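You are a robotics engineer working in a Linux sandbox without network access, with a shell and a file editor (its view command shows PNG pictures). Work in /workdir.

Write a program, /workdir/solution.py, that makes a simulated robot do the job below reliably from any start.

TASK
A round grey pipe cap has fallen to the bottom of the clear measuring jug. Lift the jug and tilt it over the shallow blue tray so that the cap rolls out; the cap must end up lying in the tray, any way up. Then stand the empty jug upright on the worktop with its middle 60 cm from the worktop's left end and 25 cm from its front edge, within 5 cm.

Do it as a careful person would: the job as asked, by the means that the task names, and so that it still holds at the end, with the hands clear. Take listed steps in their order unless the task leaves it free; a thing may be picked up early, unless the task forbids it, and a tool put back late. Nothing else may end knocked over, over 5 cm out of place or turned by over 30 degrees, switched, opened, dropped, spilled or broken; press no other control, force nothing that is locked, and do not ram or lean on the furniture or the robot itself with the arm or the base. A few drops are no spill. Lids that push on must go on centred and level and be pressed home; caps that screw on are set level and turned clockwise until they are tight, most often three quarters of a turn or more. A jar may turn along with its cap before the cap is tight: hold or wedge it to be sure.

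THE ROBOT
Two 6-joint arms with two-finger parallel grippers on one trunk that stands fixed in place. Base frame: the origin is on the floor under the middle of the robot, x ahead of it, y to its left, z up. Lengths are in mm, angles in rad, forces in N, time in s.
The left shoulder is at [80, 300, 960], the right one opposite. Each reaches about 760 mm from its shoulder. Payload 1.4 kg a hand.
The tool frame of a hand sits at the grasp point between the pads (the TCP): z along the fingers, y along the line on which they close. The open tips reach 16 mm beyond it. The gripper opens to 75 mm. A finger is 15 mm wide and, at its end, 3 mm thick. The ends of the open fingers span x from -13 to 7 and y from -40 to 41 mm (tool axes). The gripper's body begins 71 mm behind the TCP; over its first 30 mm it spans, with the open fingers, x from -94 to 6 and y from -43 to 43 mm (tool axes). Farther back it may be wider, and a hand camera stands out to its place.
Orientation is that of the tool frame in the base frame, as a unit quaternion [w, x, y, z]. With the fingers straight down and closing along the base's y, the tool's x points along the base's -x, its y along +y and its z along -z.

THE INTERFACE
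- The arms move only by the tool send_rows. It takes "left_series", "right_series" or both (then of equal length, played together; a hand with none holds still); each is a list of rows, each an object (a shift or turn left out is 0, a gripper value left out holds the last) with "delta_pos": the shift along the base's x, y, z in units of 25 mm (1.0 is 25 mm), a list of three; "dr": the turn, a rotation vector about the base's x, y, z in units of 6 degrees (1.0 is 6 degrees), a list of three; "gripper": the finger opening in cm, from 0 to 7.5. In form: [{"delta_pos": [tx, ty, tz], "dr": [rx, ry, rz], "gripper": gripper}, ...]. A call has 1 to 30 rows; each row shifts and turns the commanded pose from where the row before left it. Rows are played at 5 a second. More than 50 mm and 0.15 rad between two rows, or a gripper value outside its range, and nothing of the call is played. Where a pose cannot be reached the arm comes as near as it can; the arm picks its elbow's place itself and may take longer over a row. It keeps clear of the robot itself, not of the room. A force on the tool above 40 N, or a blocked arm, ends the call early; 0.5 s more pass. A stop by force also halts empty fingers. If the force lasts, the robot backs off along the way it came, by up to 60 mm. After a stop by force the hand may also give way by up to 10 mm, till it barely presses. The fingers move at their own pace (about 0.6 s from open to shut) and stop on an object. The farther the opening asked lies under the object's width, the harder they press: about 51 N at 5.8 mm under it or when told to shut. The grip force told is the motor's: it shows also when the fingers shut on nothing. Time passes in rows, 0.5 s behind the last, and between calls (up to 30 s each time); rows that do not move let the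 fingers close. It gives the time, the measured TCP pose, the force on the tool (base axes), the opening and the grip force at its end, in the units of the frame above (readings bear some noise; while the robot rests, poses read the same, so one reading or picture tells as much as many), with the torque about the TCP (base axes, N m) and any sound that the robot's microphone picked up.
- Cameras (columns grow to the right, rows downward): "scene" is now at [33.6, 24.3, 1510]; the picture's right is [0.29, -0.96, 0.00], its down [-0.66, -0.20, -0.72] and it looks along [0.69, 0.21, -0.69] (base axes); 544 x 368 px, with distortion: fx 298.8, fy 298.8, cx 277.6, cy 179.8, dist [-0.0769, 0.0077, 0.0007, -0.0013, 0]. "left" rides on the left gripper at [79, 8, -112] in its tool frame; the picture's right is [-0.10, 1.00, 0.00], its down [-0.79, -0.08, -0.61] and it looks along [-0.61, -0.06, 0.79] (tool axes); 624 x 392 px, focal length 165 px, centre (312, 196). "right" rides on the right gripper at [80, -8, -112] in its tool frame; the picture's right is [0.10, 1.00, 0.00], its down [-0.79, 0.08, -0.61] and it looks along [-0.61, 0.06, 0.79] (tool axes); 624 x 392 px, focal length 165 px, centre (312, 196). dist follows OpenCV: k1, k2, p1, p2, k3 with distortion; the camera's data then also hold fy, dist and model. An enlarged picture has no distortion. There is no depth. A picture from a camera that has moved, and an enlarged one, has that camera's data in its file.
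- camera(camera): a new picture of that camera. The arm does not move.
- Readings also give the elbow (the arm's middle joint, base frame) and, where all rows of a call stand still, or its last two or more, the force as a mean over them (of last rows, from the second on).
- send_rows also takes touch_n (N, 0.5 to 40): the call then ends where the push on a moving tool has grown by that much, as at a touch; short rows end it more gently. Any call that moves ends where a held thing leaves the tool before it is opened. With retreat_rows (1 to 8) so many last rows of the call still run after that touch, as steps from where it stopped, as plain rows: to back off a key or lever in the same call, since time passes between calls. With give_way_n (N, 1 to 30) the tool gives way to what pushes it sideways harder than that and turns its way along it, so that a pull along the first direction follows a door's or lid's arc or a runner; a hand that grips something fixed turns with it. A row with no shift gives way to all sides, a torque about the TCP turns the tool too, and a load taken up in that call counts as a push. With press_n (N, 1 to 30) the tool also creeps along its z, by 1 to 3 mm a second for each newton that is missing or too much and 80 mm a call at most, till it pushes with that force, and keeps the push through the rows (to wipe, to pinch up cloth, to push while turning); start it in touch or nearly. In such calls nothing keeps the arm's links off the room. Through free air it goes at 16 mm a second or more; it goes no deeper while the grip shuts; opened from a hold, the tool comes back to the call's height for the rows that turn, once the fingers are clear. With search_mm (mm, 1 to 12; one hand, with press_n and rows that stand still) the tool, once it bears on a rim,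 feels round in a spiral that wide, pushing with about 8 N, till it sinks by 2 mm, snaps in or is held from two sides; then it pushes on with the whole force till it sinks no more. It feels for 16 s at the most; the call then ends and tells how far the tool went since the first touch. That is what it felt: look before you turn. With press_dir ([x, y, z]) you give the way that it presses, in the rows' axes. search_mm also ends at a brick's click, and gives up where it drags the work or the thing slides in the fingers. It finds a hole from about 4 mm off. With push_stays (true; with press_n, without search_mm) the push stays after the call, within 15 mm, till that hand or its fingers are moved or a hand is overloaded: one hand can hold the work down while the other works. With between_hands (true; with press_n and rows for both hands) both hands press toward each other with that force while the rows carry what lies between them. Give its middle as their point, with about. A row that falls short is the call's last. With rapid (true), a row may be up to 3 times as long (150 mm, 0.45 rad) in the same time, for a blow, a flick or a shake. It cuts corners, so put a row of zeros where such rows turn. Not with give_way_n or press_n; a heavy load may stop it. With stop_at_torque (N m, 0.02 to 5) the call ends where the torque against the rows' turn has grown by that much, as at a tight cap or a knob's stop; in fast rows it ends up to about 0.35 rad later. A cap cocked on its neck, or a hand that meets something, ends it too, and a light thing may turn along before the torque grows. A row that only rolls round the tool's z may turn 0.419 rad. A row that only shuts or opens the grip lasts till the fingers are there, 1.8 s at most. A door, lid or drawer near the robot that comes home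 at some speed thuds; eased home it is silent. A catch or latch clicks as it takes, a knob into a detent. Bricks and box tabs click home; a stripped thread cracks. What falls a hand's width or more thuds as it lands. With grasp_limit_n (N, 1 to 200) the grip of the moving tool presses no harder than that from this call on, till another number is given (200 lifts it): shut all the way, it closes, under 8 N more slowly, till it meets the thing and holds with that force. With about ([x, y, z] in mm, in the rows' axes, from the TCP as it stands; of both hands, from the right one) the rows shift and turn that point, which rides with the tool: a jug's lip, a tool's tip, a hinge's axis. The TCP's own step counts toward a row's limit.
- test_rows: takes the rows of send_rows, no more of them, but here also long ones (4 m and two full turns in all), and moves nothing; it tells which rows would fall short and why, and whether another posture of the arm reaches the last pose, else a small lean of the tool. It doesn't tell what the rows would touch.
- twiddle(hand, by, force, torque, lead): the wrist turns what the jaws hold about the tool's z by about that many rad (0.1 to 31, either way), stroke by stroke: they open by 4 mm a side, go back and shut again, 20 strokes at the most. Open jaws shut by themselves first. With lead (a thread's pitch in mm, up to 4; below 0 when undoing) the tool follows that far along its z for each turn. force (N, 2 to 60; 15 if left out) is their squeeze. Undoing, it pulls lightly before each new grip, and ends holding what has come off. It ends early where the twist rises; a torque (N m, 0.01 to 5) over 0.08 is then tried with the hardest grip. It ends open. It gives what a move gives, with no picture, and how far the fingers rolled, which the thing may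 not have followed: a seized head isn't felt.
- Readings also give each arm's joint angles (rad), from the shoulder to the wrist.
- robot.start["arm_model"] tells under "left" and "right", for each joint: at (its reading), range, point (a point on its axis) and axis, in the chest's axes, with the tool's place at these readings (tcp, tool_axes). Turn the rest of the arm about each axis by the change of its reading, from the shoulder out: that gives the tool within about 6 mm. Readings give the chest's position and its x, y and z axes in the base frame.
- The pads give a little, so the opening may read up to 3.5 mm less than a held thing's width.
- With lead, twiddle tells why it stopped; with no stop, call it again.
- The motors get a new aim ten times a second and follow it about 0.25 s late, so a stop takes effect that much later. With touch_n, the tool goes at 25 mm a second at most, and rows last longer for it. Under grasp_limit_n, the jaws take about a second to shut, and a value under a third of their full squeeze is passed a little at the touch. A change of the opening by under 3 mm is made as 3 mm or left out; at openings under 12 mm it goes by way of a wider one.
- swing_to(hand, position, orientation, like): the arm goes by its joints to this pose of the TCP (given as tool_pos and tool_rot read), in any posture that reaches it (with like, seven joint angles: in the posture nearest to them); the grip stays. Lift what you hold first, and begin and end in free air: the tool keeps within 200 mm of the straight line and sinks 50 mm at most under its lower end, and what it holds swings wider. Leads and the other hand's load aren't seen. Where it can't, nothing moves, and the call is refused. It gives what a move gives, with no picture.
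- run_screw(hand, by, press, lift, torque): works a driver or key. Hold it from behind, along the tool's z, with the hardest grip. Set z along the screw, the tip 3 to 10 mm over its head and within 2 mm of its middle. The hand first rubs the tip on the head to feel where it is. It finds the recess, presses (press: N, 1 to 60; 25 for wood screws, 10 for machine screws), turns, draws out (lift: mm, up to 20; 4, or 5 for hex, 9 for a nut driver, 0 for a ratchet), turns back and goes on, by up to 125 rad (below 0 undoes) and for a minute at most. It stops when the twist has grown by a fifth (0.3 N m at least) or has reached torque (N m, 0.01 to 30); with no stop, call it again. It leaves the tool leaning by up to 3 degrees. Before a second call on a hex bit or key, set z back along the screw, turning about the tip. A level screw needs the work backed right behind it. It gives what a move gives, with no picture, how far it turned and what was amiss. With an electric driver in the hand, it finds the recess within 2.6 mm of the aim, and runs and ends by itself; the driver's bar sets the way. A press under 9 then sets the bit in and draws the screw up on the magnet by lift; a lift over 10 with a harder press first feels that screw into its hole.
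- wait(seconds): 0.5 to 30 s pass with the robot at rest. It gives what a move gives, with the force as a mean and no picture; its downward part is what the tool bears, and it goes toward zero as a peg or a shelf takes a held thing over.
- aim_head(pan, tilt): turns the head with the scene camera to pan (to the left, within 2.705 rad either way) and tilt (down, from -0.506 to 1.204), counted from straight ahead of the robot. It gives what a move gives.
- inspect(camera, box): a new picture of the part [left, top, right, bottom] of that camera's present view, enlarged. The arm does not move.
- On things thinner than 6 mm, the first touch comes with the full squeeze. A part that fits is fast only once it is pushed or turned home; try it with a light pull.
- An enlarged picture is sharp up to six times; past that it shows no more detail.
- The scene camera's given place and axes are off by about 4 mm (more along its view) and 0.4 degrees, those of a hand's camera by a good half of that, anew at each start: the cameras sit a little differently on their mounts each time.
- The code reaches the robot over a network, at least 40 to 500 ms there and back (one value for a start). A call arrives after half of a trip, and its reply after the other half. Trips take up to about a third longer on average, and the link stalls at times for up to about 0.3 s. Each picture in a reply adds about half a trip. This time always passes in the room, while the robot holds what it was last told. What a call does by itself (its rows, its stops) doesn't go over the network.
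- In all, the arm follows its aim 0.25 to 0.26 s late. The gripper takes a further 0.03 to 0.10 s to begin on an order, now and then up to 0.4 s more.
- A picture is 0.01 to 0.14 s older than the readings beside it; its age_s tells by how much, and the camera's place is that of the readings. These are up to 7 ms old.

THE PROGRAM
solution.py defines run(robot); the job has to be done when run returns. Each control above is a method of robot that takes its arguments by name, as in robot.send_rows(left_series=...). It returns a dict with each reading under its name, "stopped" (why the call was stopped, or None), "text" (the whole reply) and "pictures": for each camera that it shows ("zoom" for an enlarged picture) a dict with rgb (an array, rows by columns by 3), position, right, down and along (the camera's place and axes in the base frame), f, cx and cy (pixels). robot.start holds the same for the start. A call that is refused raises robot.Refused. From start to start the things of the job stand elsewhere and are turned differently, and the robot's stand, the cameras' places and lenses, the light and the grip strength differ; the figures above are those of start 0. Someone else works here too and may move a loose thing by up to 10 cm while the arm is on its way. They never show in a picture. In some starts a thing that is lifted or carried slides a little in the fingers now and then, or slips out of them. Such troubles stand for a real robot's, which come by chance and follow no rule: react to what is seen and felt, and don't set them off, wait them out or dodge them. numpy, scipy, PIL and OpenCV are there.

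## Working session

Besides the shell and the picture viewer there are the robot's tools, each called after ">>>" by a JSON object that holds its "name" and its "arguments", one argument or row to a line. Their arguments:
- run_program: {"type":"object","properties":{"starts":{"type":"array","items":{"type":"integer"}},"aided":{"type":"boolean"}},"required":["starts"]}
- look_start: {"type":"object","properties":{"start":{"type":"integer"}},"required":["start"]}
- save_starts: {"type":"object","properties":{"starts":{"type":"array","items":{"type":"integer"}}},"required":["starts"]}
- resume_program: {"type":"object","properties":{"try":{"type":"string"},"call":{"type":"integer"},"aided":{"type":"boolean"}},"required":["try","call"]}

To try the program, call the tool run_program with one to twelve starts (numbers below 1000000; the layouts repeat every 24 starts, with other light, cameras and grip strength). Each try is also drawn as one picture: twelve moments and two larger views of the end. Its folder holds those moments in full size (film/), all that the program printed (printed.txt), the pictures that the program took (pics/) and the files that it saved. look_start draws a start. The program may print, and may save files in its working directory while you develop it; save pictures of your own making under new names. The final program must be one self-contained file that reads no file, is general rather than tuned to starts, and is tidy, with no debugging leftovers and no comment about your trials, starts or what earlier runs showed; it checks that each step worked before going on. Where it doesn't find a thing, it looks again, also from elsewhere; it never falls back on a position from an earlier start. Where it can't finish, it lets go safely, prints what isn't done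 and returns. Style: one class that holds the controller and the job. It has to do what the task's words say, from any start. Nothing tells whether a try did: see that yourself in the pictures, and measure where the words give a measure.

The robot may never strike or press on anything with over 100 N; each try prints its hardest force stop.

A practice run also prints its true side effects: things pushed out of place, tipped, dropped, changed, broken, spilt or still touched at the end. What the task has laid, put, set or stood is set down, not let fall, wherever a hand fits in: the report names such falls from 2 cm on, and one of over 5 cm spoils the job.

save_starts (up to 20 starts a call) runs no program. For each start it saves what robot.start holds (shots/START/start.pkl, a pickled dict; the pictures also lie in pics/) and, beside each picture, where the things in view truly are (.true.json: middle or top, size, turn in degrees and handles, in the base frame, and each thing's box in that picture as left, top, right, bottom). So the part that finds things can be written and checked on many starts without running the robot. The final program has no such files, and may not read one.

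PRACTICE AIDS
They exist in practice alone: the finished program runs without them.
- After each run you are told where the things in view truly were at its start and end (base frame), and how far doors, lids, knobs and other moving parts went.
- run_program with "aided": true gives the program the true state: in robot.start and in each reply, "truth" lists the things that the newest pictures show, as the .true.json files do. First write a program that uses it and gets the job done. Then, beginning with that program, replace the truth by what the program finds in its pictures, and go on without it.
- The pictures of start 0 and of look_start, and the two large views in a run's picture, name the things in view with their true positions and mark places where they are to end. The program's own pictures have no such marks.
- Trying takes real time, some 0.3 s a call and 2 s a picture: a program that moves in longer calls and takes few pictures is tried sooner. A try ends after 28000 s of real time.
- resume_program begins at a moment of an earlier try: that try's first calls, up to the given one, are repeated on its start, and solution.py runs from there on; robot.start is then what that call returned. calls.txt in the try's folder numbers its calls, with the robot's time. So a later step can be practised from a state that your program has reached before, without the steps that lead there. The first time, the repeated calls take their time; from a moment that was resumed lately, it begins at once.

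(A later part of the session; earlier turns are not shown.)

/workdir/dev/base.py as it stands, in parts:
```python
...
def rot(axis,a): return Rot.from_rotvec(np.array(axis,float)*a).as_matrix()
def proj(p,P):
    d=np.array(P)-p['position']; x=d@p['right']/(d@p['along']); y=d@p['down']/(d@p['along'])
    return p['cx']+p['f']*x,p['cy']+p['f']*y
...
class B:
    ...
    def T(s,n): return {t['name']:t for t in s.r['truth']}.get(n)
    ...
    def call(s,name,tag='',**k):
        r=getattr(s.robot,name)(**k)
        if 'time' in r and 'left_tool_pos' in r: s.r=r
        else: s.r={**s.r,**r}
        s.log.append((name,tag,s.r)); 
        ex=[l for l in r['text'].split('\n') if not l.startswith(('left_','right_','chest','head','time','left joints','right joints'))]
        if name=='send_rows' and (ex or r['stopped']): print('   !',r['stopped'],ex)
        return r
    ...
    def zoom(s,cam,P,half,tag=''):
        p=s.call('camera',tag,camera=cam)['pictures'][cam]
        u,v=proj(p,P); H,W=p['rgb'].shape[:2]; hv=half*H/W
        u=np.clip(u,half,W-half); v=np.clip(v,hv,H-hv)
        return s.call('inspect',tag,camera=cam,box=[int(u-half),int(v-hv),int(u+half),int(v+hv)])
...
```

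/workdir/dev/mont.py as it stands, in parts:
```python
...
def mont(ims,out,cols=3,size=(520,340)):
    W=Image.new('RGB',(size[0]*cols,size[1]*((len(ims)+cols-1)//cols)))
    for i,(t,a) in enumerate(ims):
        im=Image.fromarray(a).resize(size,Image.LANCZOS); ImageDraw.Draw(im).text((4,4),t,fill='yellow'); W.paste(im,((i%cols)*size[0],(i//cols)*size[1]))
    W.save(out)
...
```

View /tmp/m.png

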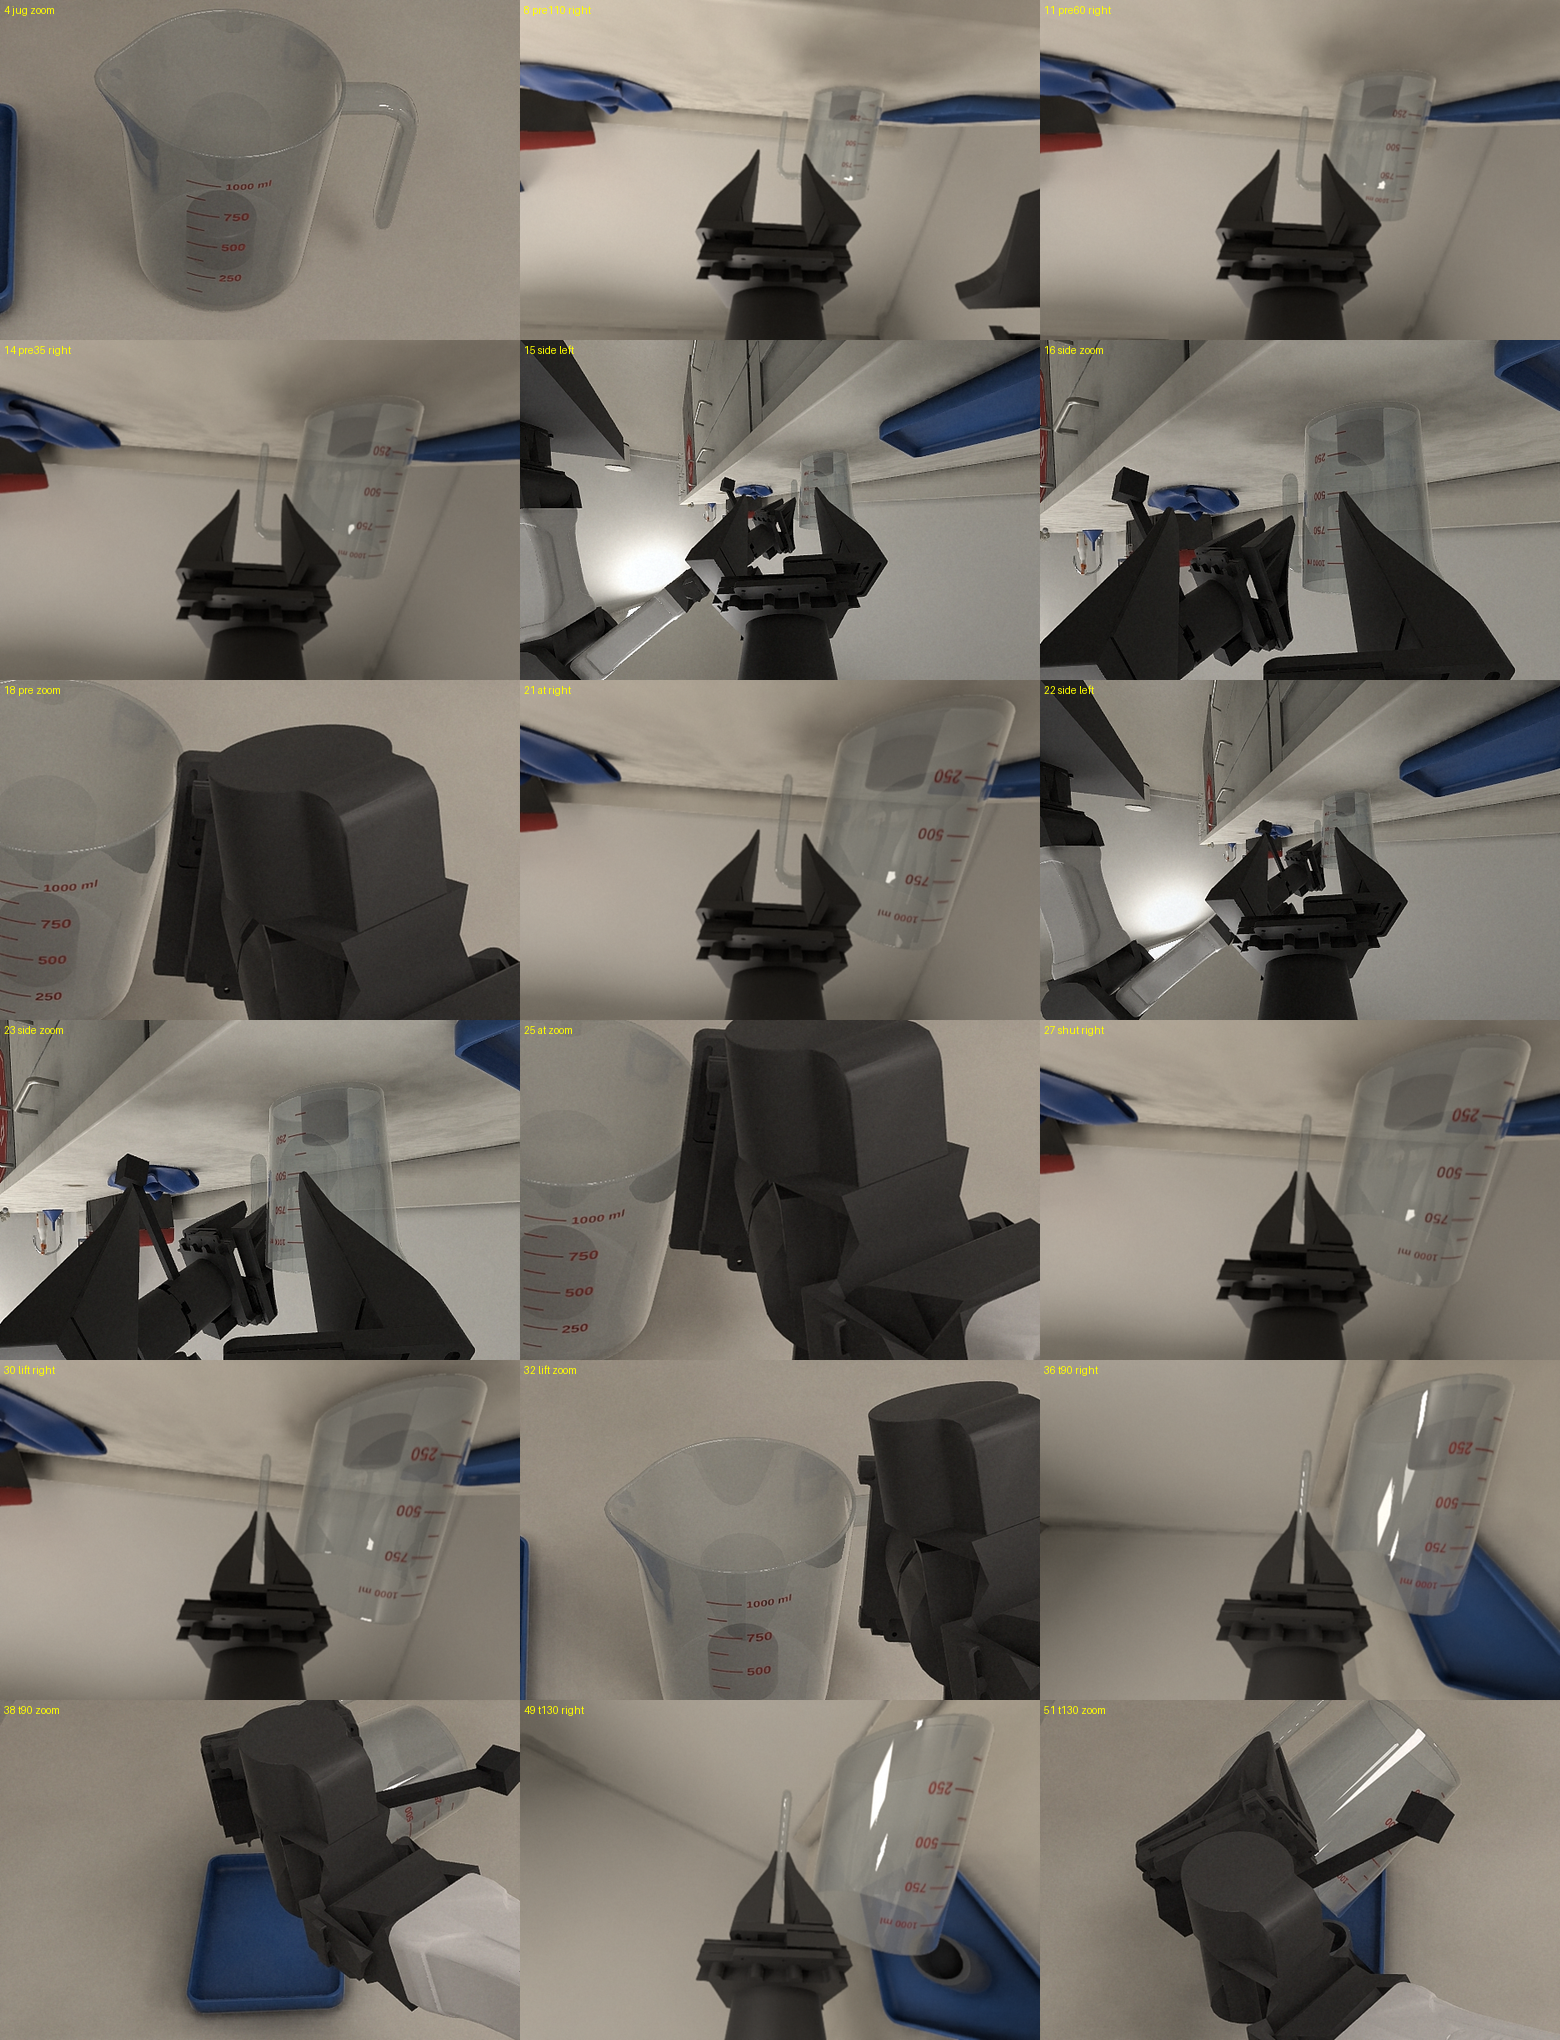

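```bash
cd /workdir && cat > dev/v1.py <<'EOF'
import sys; sys.path.insert(0,'/workdir/dev')
from base import *
log=pickle.load(open('/workdir/runs/004_start0/log.pkl','rb'))
def enh(a,s=2):
    a=cv2.resize(a,None,fx=s,fy=s,interpolation=cv2.INTER_CUBIC).astype(float); lo,hi=np.percentile(a,[3,99.5]); return np.clip((a-lo)/(hi-lo)*255,0,255).astype(np.uint8)
p=log[4][2]['pictures']['zoom']; a=enh(p['rgb'])
def dot(a,p,P,c=(255,255,0)):
    u,v=proj(p,P); cv2.circle(a,(int(round(u*2*16)),int(round(v*2*16))),20,c,-1,cv2.LINE_AA,4)
o=np.array([530,-20,906.])
for t in np.radians(np.arange(0,360,15)):
    dot(a,p,o+[60*np.cos(t),60*np.sin(t),145]); dot(a,p,o+[50*np.cos(t),50*np.sin(t),0],(0,255,255))
for z in range(30,141,10):
    for x in(-10,10): dot(a,p,o+[x,-101.5,z],(0,255,0))
dot(a,p,o+[0,71.5,145])
p=log[16][2]['pictures']['zoom']; r=log[16][2]
b=(np.clip((cv2.resize(p['rgb'],None,fx=2,fy=2,interpolation=cv2.INTER_CUBIC)/255.)**0.45,0,1)*255).astype(np.uint8)
q=r['left_tool_rot']; R=Rot.from_quat([*q[1:],q[0]]).as_matrix(); t=np.array(r['left_tool_pos'])
for s in(-1,1):
    for x,z in[(-13,16),(7,16),(0,0),(-13,0),(-30,0),(-30,-20),(-50,-20),(-50,-40),(-94,-71),(6,-71),(6,-40)]:
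        u,v=proj(p,t+R@[x,s*37.5,z]); cv2.circle(b,(int(u*2),int(v*2)),2,(255,255,0),-1); cv2.putText(b,f'{x},{z}',(int(u*2)+3,int(v*2)),0,0.4,(255,255,0))
W=np.zeros((a.shape[0]+b.shape[0],b.shape[1],3),np.uint8); W[:a.shape[0],:a.shape[1]]=a; W[a.shape[0]:]=b
cv2.imwrite('/tmp/m.png',W[...,::-1])
EOF
python3 dev/v1.py
```

```text
(no output)
```

View /tmp/m.png

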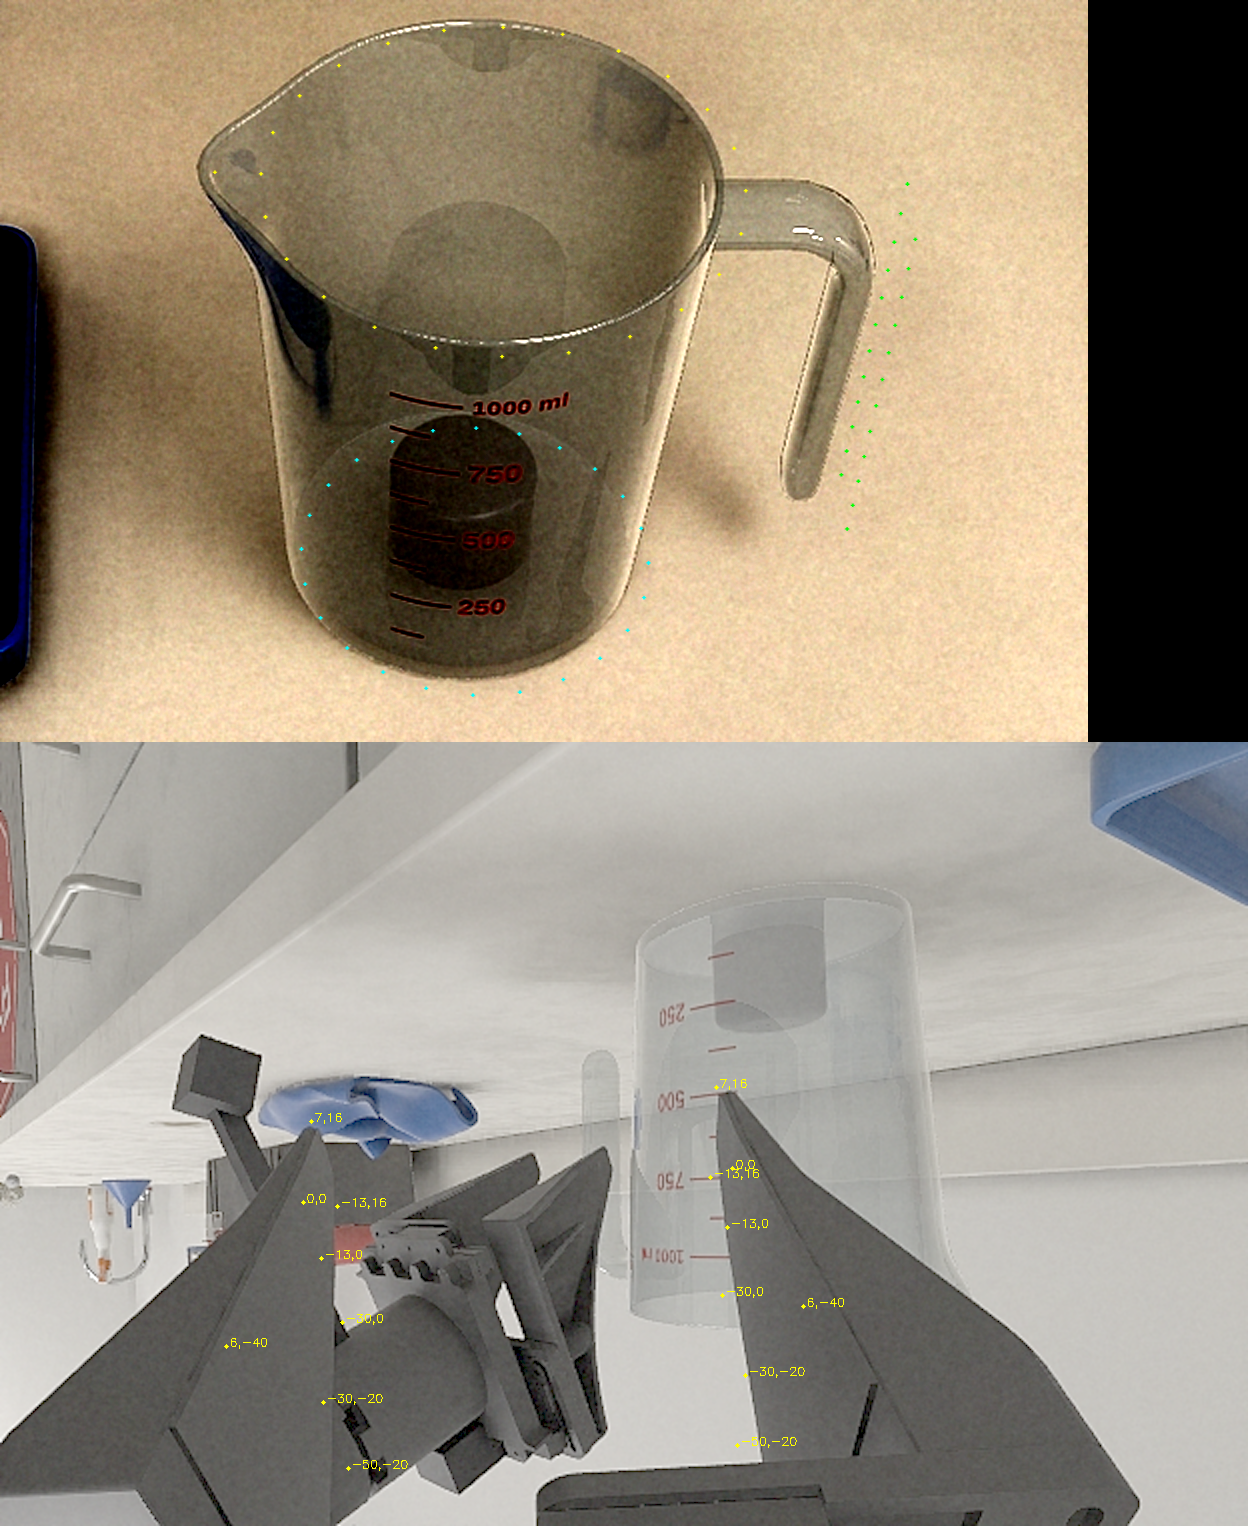

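```bash
cd /workdir && cat > dev/v2.py <<'EOF'
import sys; sys.path.insert(0,'/workdir/dev')
from base import *
log=pickle.load(open('/workdir/runs/004_start0/log.pkl','rb'))
p=log[16][2]['pictures']['zoom']; r=log[16][2]
q=r['left_tool_rot']; R=Rot.from_quat([*q[1:],q[0]]).as_matrix(); t=np.array(r['left_tool_pos'])
c=R.T@(p['position']-t); print(c)
def ray(p,u,v): return p['along']+p['right']*(u-p['cx'])/p['f']+p['down']*(v-p['cy'])/p['f']
for dy in (-2,-1,0):
  print(dy)
  for s,pts in ((1,[(722,1092),(716,1128),(725,1240),(740,1340),(760,1460),(800,1245),(870,1385)]),(-1,[(318,1130),(333,1165),(333,1290),(333,1400),(330,1500),(250,1270),(175,1428)])):
    o=[]
    for u,v in pts:
        d=R.T@ray(p,u/2,(v-742)/2); cc=c+[0,dy,0]; k=(s*37.5-cc[1])/d[1]; o.append(tuple((cc+k*d)[[0,2]].round().astype(int).tolist()))
    print(s,o)
# jug from the scene zoom
p=log[4][2]['pictures']['zoom']
def onz(u,v,z): d=ray(p,u/2,v/2); return p['position']+d*(z-p['position'][2])/d[2]
def onx(u,v,x): d=ray(p,u/2,v/2); return p['position']+d*(x-p['position'][0])/d[0]
for uv in [(480,19),(500,346),(724,190),(197,168),(640,310),(330,305),(350,48),(640,60)]: print(uv,onz(*uv,1051).round(1))
for uv in [(470,679),(292,565),(630,580),(470,413)]: print(uv,onz(*uv,906).round(1))
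EOF
python3 dev/v2.py
```

```text
[  79.35551514    8.32959467 -112.34740793]
-2
1 [(4, 20), (-6, 23), (-23, 9), (-34, -8), (-44, -27), (8, -30), (10, -56)]
-1 [(7, 12), (-2, 15), (-17, -4), (-29, -20), (-38, -35), (11, -30), (13, -58)]
-1
1 [(6, 16), (-3, 19), (-20, 5), (-31, -11), (-40, -30), (10, -33), (12, -58)]
-1 [(6, 15), (-4, 18), (-19, -2), (-32, -18), (-41, -33), (9, -28), (11, -57)]
0
1 [(9, 11), (-1, 14), (-17, 1), (-27, -15), (-36, -33), (13, -36), (14, -60)]
-1 [(4, 18), (-6, 21), (-22, 0), (-34, -16), (-44, -31), (8, -27), (10, -56)]
(480, 19) [ 593.  -14. 1051.]
(500, 346) [ 473.3  -19.6 1051. ]
(724, 190) [ 529.9  -74.8 1051. ]
(197, 168) [ 531.2   55.9 1051. ]
(640, 310) [ 486.9  -52.7 1051. ]
(330, 305) [ 484.8   20.7 1051. ]
(350, 48) [ 579.4   19.7 1051. ]
(640, 60) [ 578.5  -55.6 1051. ]
(470, 679) [485.4 -19.3 906. ]
(292, 565) [523.8  32.3 906. ]
(630, 580) [523.2 -64.7 906. ]
(470, 413) [585.9 -18.2 906. ]
```

```bash
cd /workdir && cat > dev/v3.py <<'EOF'
import sys; sys.path.insert(0,'/workdir/dev')
from base import *
from scipy.ndimage import map_coordinates
from scipy.optimize import least_squares
log=pickle.load(open('/workdir/runs/004_start0/log.pkl','rb'))
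def enh(a,s=2):
    a=cv2.resize(a,None,fx=s,fy=s,interpolation=cv2.INTER_CUBIC).astype(float); v=a[a.mean(2)>70]; lo,hi=np.percentile(v,[1,99.5]); return np.clip((a-lo)/(hi-lo)*255,0,255).astype(np.uint8)
p=log[14][2]['pictures']['right']
a=enh(p['rgb'][50:290,280:520],4)
import json
b=enh(cv2.imread('/workdir/runs/003_start0/pics/008_zoom.png')[60:380,130:460,::-1],3)
W=np.zeros((960,960+990,3),np.uint8); W[:,:960]=a; W[:,960:]=b
cv2.imwrite('/tmp/m.png',W[...,::-1])
EOF
python3 dev/v3.py
```

```text
(no output)
```

View /tmp/m.png

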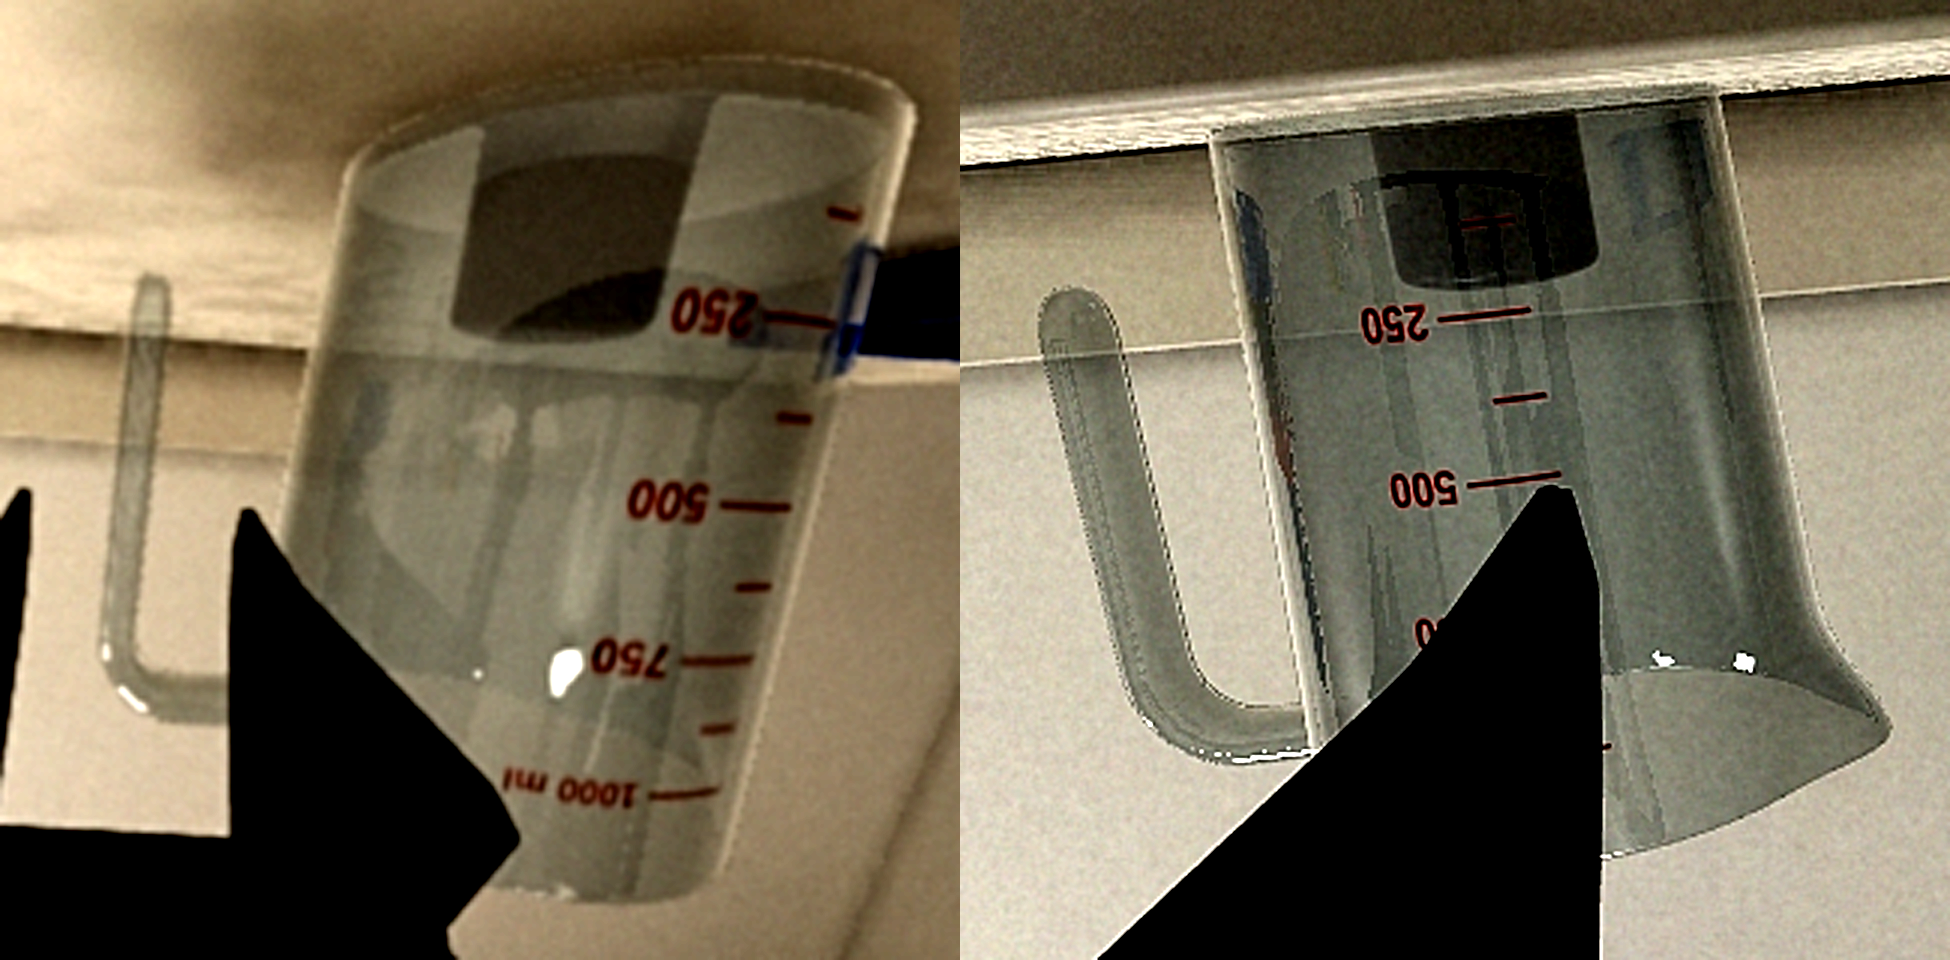

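```bash
cd /workdir && cat > dev/fit0.py <<'EOF'
import sys,json; sys.path.insert(0,'/workdir/dev')
from base import *
from scipy.ndimage import map_coordinates
from scipy.optimize import least_squares
S0=dict(rb=50,rt=59.5,H=145,sp=11.5,sw=0.35,sd=0,hx0=90,hz0=35,hx1=97,hz1=130,bend=14,a=4,b=10,rw=58.5)
def project(p,P):
    d=P-p['position']; w=d@p['along']
    return np.stack([p['cx']+p['f']*(d@p['right'])/w,p['cy']+p['f']*(d@p['down'])/w],-1)
def outline(eye,S):
    P=[];T=[]
    def add(c): P.append((c[1:]+c[:-1])/2); T.append(c[1:]-c[:-1])
    t=np.linspace(-np.pi,np.pi,61); bump=np.exp(-(t/S['sw'])**2); r=S['rt']+S['sp']*bump
    add(np.c_[-r*np.cos(t),r*np.sin(t),S['H']-S['sd']*bump])
    az=np.arctan2(eye[1],eye[0]); k=(S['rw']-S['rb'])/S['H']; half=np.arccos((S['rb']+k*eye[2])/np.hypot(*eye[:2]))
    t=az+np.linspace(-half,half,25)*0.93; add(np.c_[S['rb']*np.cos(t),S['rb']*np.sin(t),0*t])
    z=np.linspace(5,110,16); r=S['rb']+k*z
    for a in(az-half,az+half): add(np.c_[r*np.cos(a),r*np.sin(a),z])
    A=np.array([S['hx0'],0,S['hz0']]);C=np.array([S['hx1'],0,S['hz1']]);D=np.array([64,0,S['hz1']])
    b0=C+(A-C)/np.linalg.norm(A-C)*S['bend']; b1=C-X*S['bend']; s=np.linspace(0,1,5)[1:-1,None]
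    c=np.r_[np.linspace(A,b0,14),(1-s)**2*b0+2*s*(1-s)*C+s*s*b1,np.linspace(b1,D,4)]
    t=np.gradient(c,axis=0); t/=np.linalg.norm(t,axis=1)[:,None]; n=np.cross(t,Y); m=np.cross(t,c-eye)
    u=S['a']*(m*n).sum(1,keepdims=True); v=S['b']*m[:,1:2]; off=(S['a']*u*n+S['b']*v*Y)/np.hypot(u,v)
    add(c+off); add(c-off)
    return np.concatenate(P),np.concatenate(T)
def grads(p,sig):
    g=np.log(p['rgb'].astype(np.float32).mean(2)+10); dark=cv2.dilate((p['rgb'].max(2)<0.5*np.median(p['rgb'].max(2))).astype(np.uint8),np.ones((int(4*sig)|1,)*2))
    g=cv2.GaussianBlur(g,(0,0),sig); gy,gx=np.gradient(g); return gx*sig*(1-dark),gy*sig*(1-dark)
def resp(G,uv,n):
    gx,gy=(map_coordinates(g,[uv[...,1],uv[...,0]],order=1) for g in G)
    a=np.abs(gx*n[...,0]+gy*n[...,1]); b=np.abs(gy*n[...,0]-gx*n[...,1]); return (a-b)/(a+b+0.012)
def measure(p,G,R,t,S,sd):
    P,T=outline(R.T@(p['position']-t),S); uv=project(p,P@R.T+t); d=project(p,(P+0.1*T)@R.T+t)-uv; n=d[:,::-1]*[1,-1]; n/=np.linalg.norm(n,axis=1)[:,None]
    o=np.linspace(-3,3,31)*sd; s=resp(G,uv[:,None]+o[None,:,None]*n[:,None],n[:,None])
    w=np.maximum(s,0)**4*np.exp(-0.5*(o/sd)**2); W=w.sum(1); m=(w*o).sum(1)/(W+1e-9)
    return uv+m[:,None]*n,n,np.sqrt(W/(W+0.1))
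def pose(x,R,t): return R@Rot.from_rotvec(x[3:]/100).as_matrix(),t+R@x[:3]
def res(p,R,t,S,M):
    P,T=outline(R.T@(p['position']-t),S); return ((project(p,P@R.T+t)-M[0])*M[1]).sum(1)*M[2]
def draw(p,R,t,S,s=1):
    a=cv2.resize(p['rgb'],None,fx=s,fy=s,interpolation=cv2.INTER_CUBIC).astype(float); v=a[a.mean(2)>70]; lo,hi=np.percentile(v,[1,99.5]); a=np.clip((a-lo*0.7)/(hi-lo*0.7)*255,0,255).astype(np.uint8)
    P,T=outline(R.T@(p['position']-t),S)
    for u,v in (project(p,P@R.T+t)+0.5)*s-0.5: cv2.circle(a,(int(u*16),int(v*16)),16,(255,255,0),-1,cv2.LINE_AA,4)
    return a
if __name__=='__main__':
    log=pickle.load(open('/workdir/runs/004_start0/log.pkl','rb'))
    pics=[list(log[i][2]['pictures'].values())[0] for i in (4,8,11,14,21,16)]
    p={k:np.array(v) for k,v in json.load(open('/workdir/runs/003_start0/pics/008_zoom.json')).items()}; p['rgb']=cv2.imread('/workdir/runs/003_start0/pics/008_zoom.png')[...,::-1]; pics.append(p)
    S=dict(S0); poses=[]
    for p in pics:
        R,t=rot(Z,-np.pi/2),np.array([530,-20,906.])
        G=grads(p,2); P,T=outline(R.T@(p['position']-t),S); uv=project(p,P@R.T+t); d=project(p,(P+0.1*T)@R.T+t)-uv; n=d[:,::-1]*[1,-1]; n/=np.linalg.norm(n,axis=1)[:,None]
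        sh=np.mgrid[-60:61:2,-60:61:2].reshape(2,-1).T; sc=resp(G,uv[None]+sh[:,None],n[None]).mean(1); b=sh[sc.argmax()]; k=((t+70*Z-p['position'])@p['along'])/p['f']; t=t+k*(b[0]*p['right']+b[1]*p['down'])
        for sd,sig in[(6,2),(5,2),(4,2),(3,1.5),(3,1.5),(2,1),(2,1),(1.5,1)]:
            M=measure(p,grads(p,sig),R,t,S,sd); x=least_squares(lambda x:np.r_[res(p,*pose(x,R,t),S,M),x*0.1],np.zeros(6)).x; R,t=pose(x,R,t)
        poses.append((R,t)); print(b,t.round(1),np.degrees(Rot.from_matrix(R@rot(Z,np.pi/2)).as_rotvec()).round(1))
    keys=[k for k in S if k not in('H',)]; Gs=[grads(p,1) for p in pics]
    for sd in[4,3,3,3,2,2,2,2,1.5,1.5,1.5,1.2,1.2,1,1]:
        Ms=[measure(p,G,*q,S,sd) for p,G,q in zip(pics,Gs,poses)]
        def f(x):
            S1={**S,**{k:S[k]+v*(0.02 if k=='sw' else 1) for k,v in zip(keys,x)}}; y=x[len(keys):].reshape(-1,6)
            return np.concatenate([res(p,*pose(yy,*q),S1,M) for p,yy,q,M in zip(pics,y,poses,Ms)]+[x*0.2,[(S1['hz0']-35)*3]])
        x=least_squares(f,np.zeros(len(keys)+6*len(pics)),max_nfev=3).x
        S={**S,**{k:S[k]+v*(0.02 if k=='sw' else 1) for k,v in zip(keys,x)}}; poses=[pose(y,*q) for y,q in zip(x[len(keys):].reshape(-1,6),poses)]
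    print({k:round(float(v),2) for k,v in S.items()})
    for R,t in poses: print(t.round(1),np.degrees(Rot.from_matrix(R@rot(Z,np.pi/2)).as_rotvec()).round(1))
    from mont import mont
    mont([(str(i),draw(pics[i],*poses[i],S,2)) for i in (0,3,4,6)],'/tmp/m.png',2,(880,570))
EOF
python3 dev/fit0.py
```

```text
[-8 -6] [533.5 -16.8 907.1] [-0.7 -0.4 -1.3]
[4 4] [527.9 -12.7 907.5] [ 1.  -1.8 -0.1]
[2 6] [537.3 -12.3 911.9] [ 2.7 -5.2 -0.5]
[2 8] [526.2 -20.  910.8] [-1.8  1.6  2.4]
[2 0] [531.5 -19.  906.8] [-0.5 -0.9  2.5]
[-12  24] [536.5 -36.4 926.3] [-0.7 -3.4  3.3]
[-14  14] [527.7 -29.9 914.4] [-0.1 -0.5 -2.7]
{'rb': 49.64, 'rt': 59.53, 'H': 145.0, 'sp': 12.11, 'sw': 0.3, 'sd': 0.07, 'hx0': 94.8, 'hz0': 35.0, 'hx1': 97.76, 'hz1': 134.07, 'bend': 22.75, 'a': 4.54, 'b': 12.71, 'rw': 57.49}
[535.1 -14.9 905.7] [-0.1 -0.5  0.4]
[526.6 -12.3 906.9] [ 0.9 -1.  -4.8]
[536.8 -12.4 911.2] [ 2.  -4.5  2.6]
[525.5 -19.5 910.6] [-1.8  1.8  5.7]
[531.5 -17.8 906.9] [-0.5 -0.6  3.3]
[535.5 -34.9 926.7] [-0.6 -4.4  3.1]
[528.5 -30.3 915.8] [ 0.1  0.3 -0.4]
```

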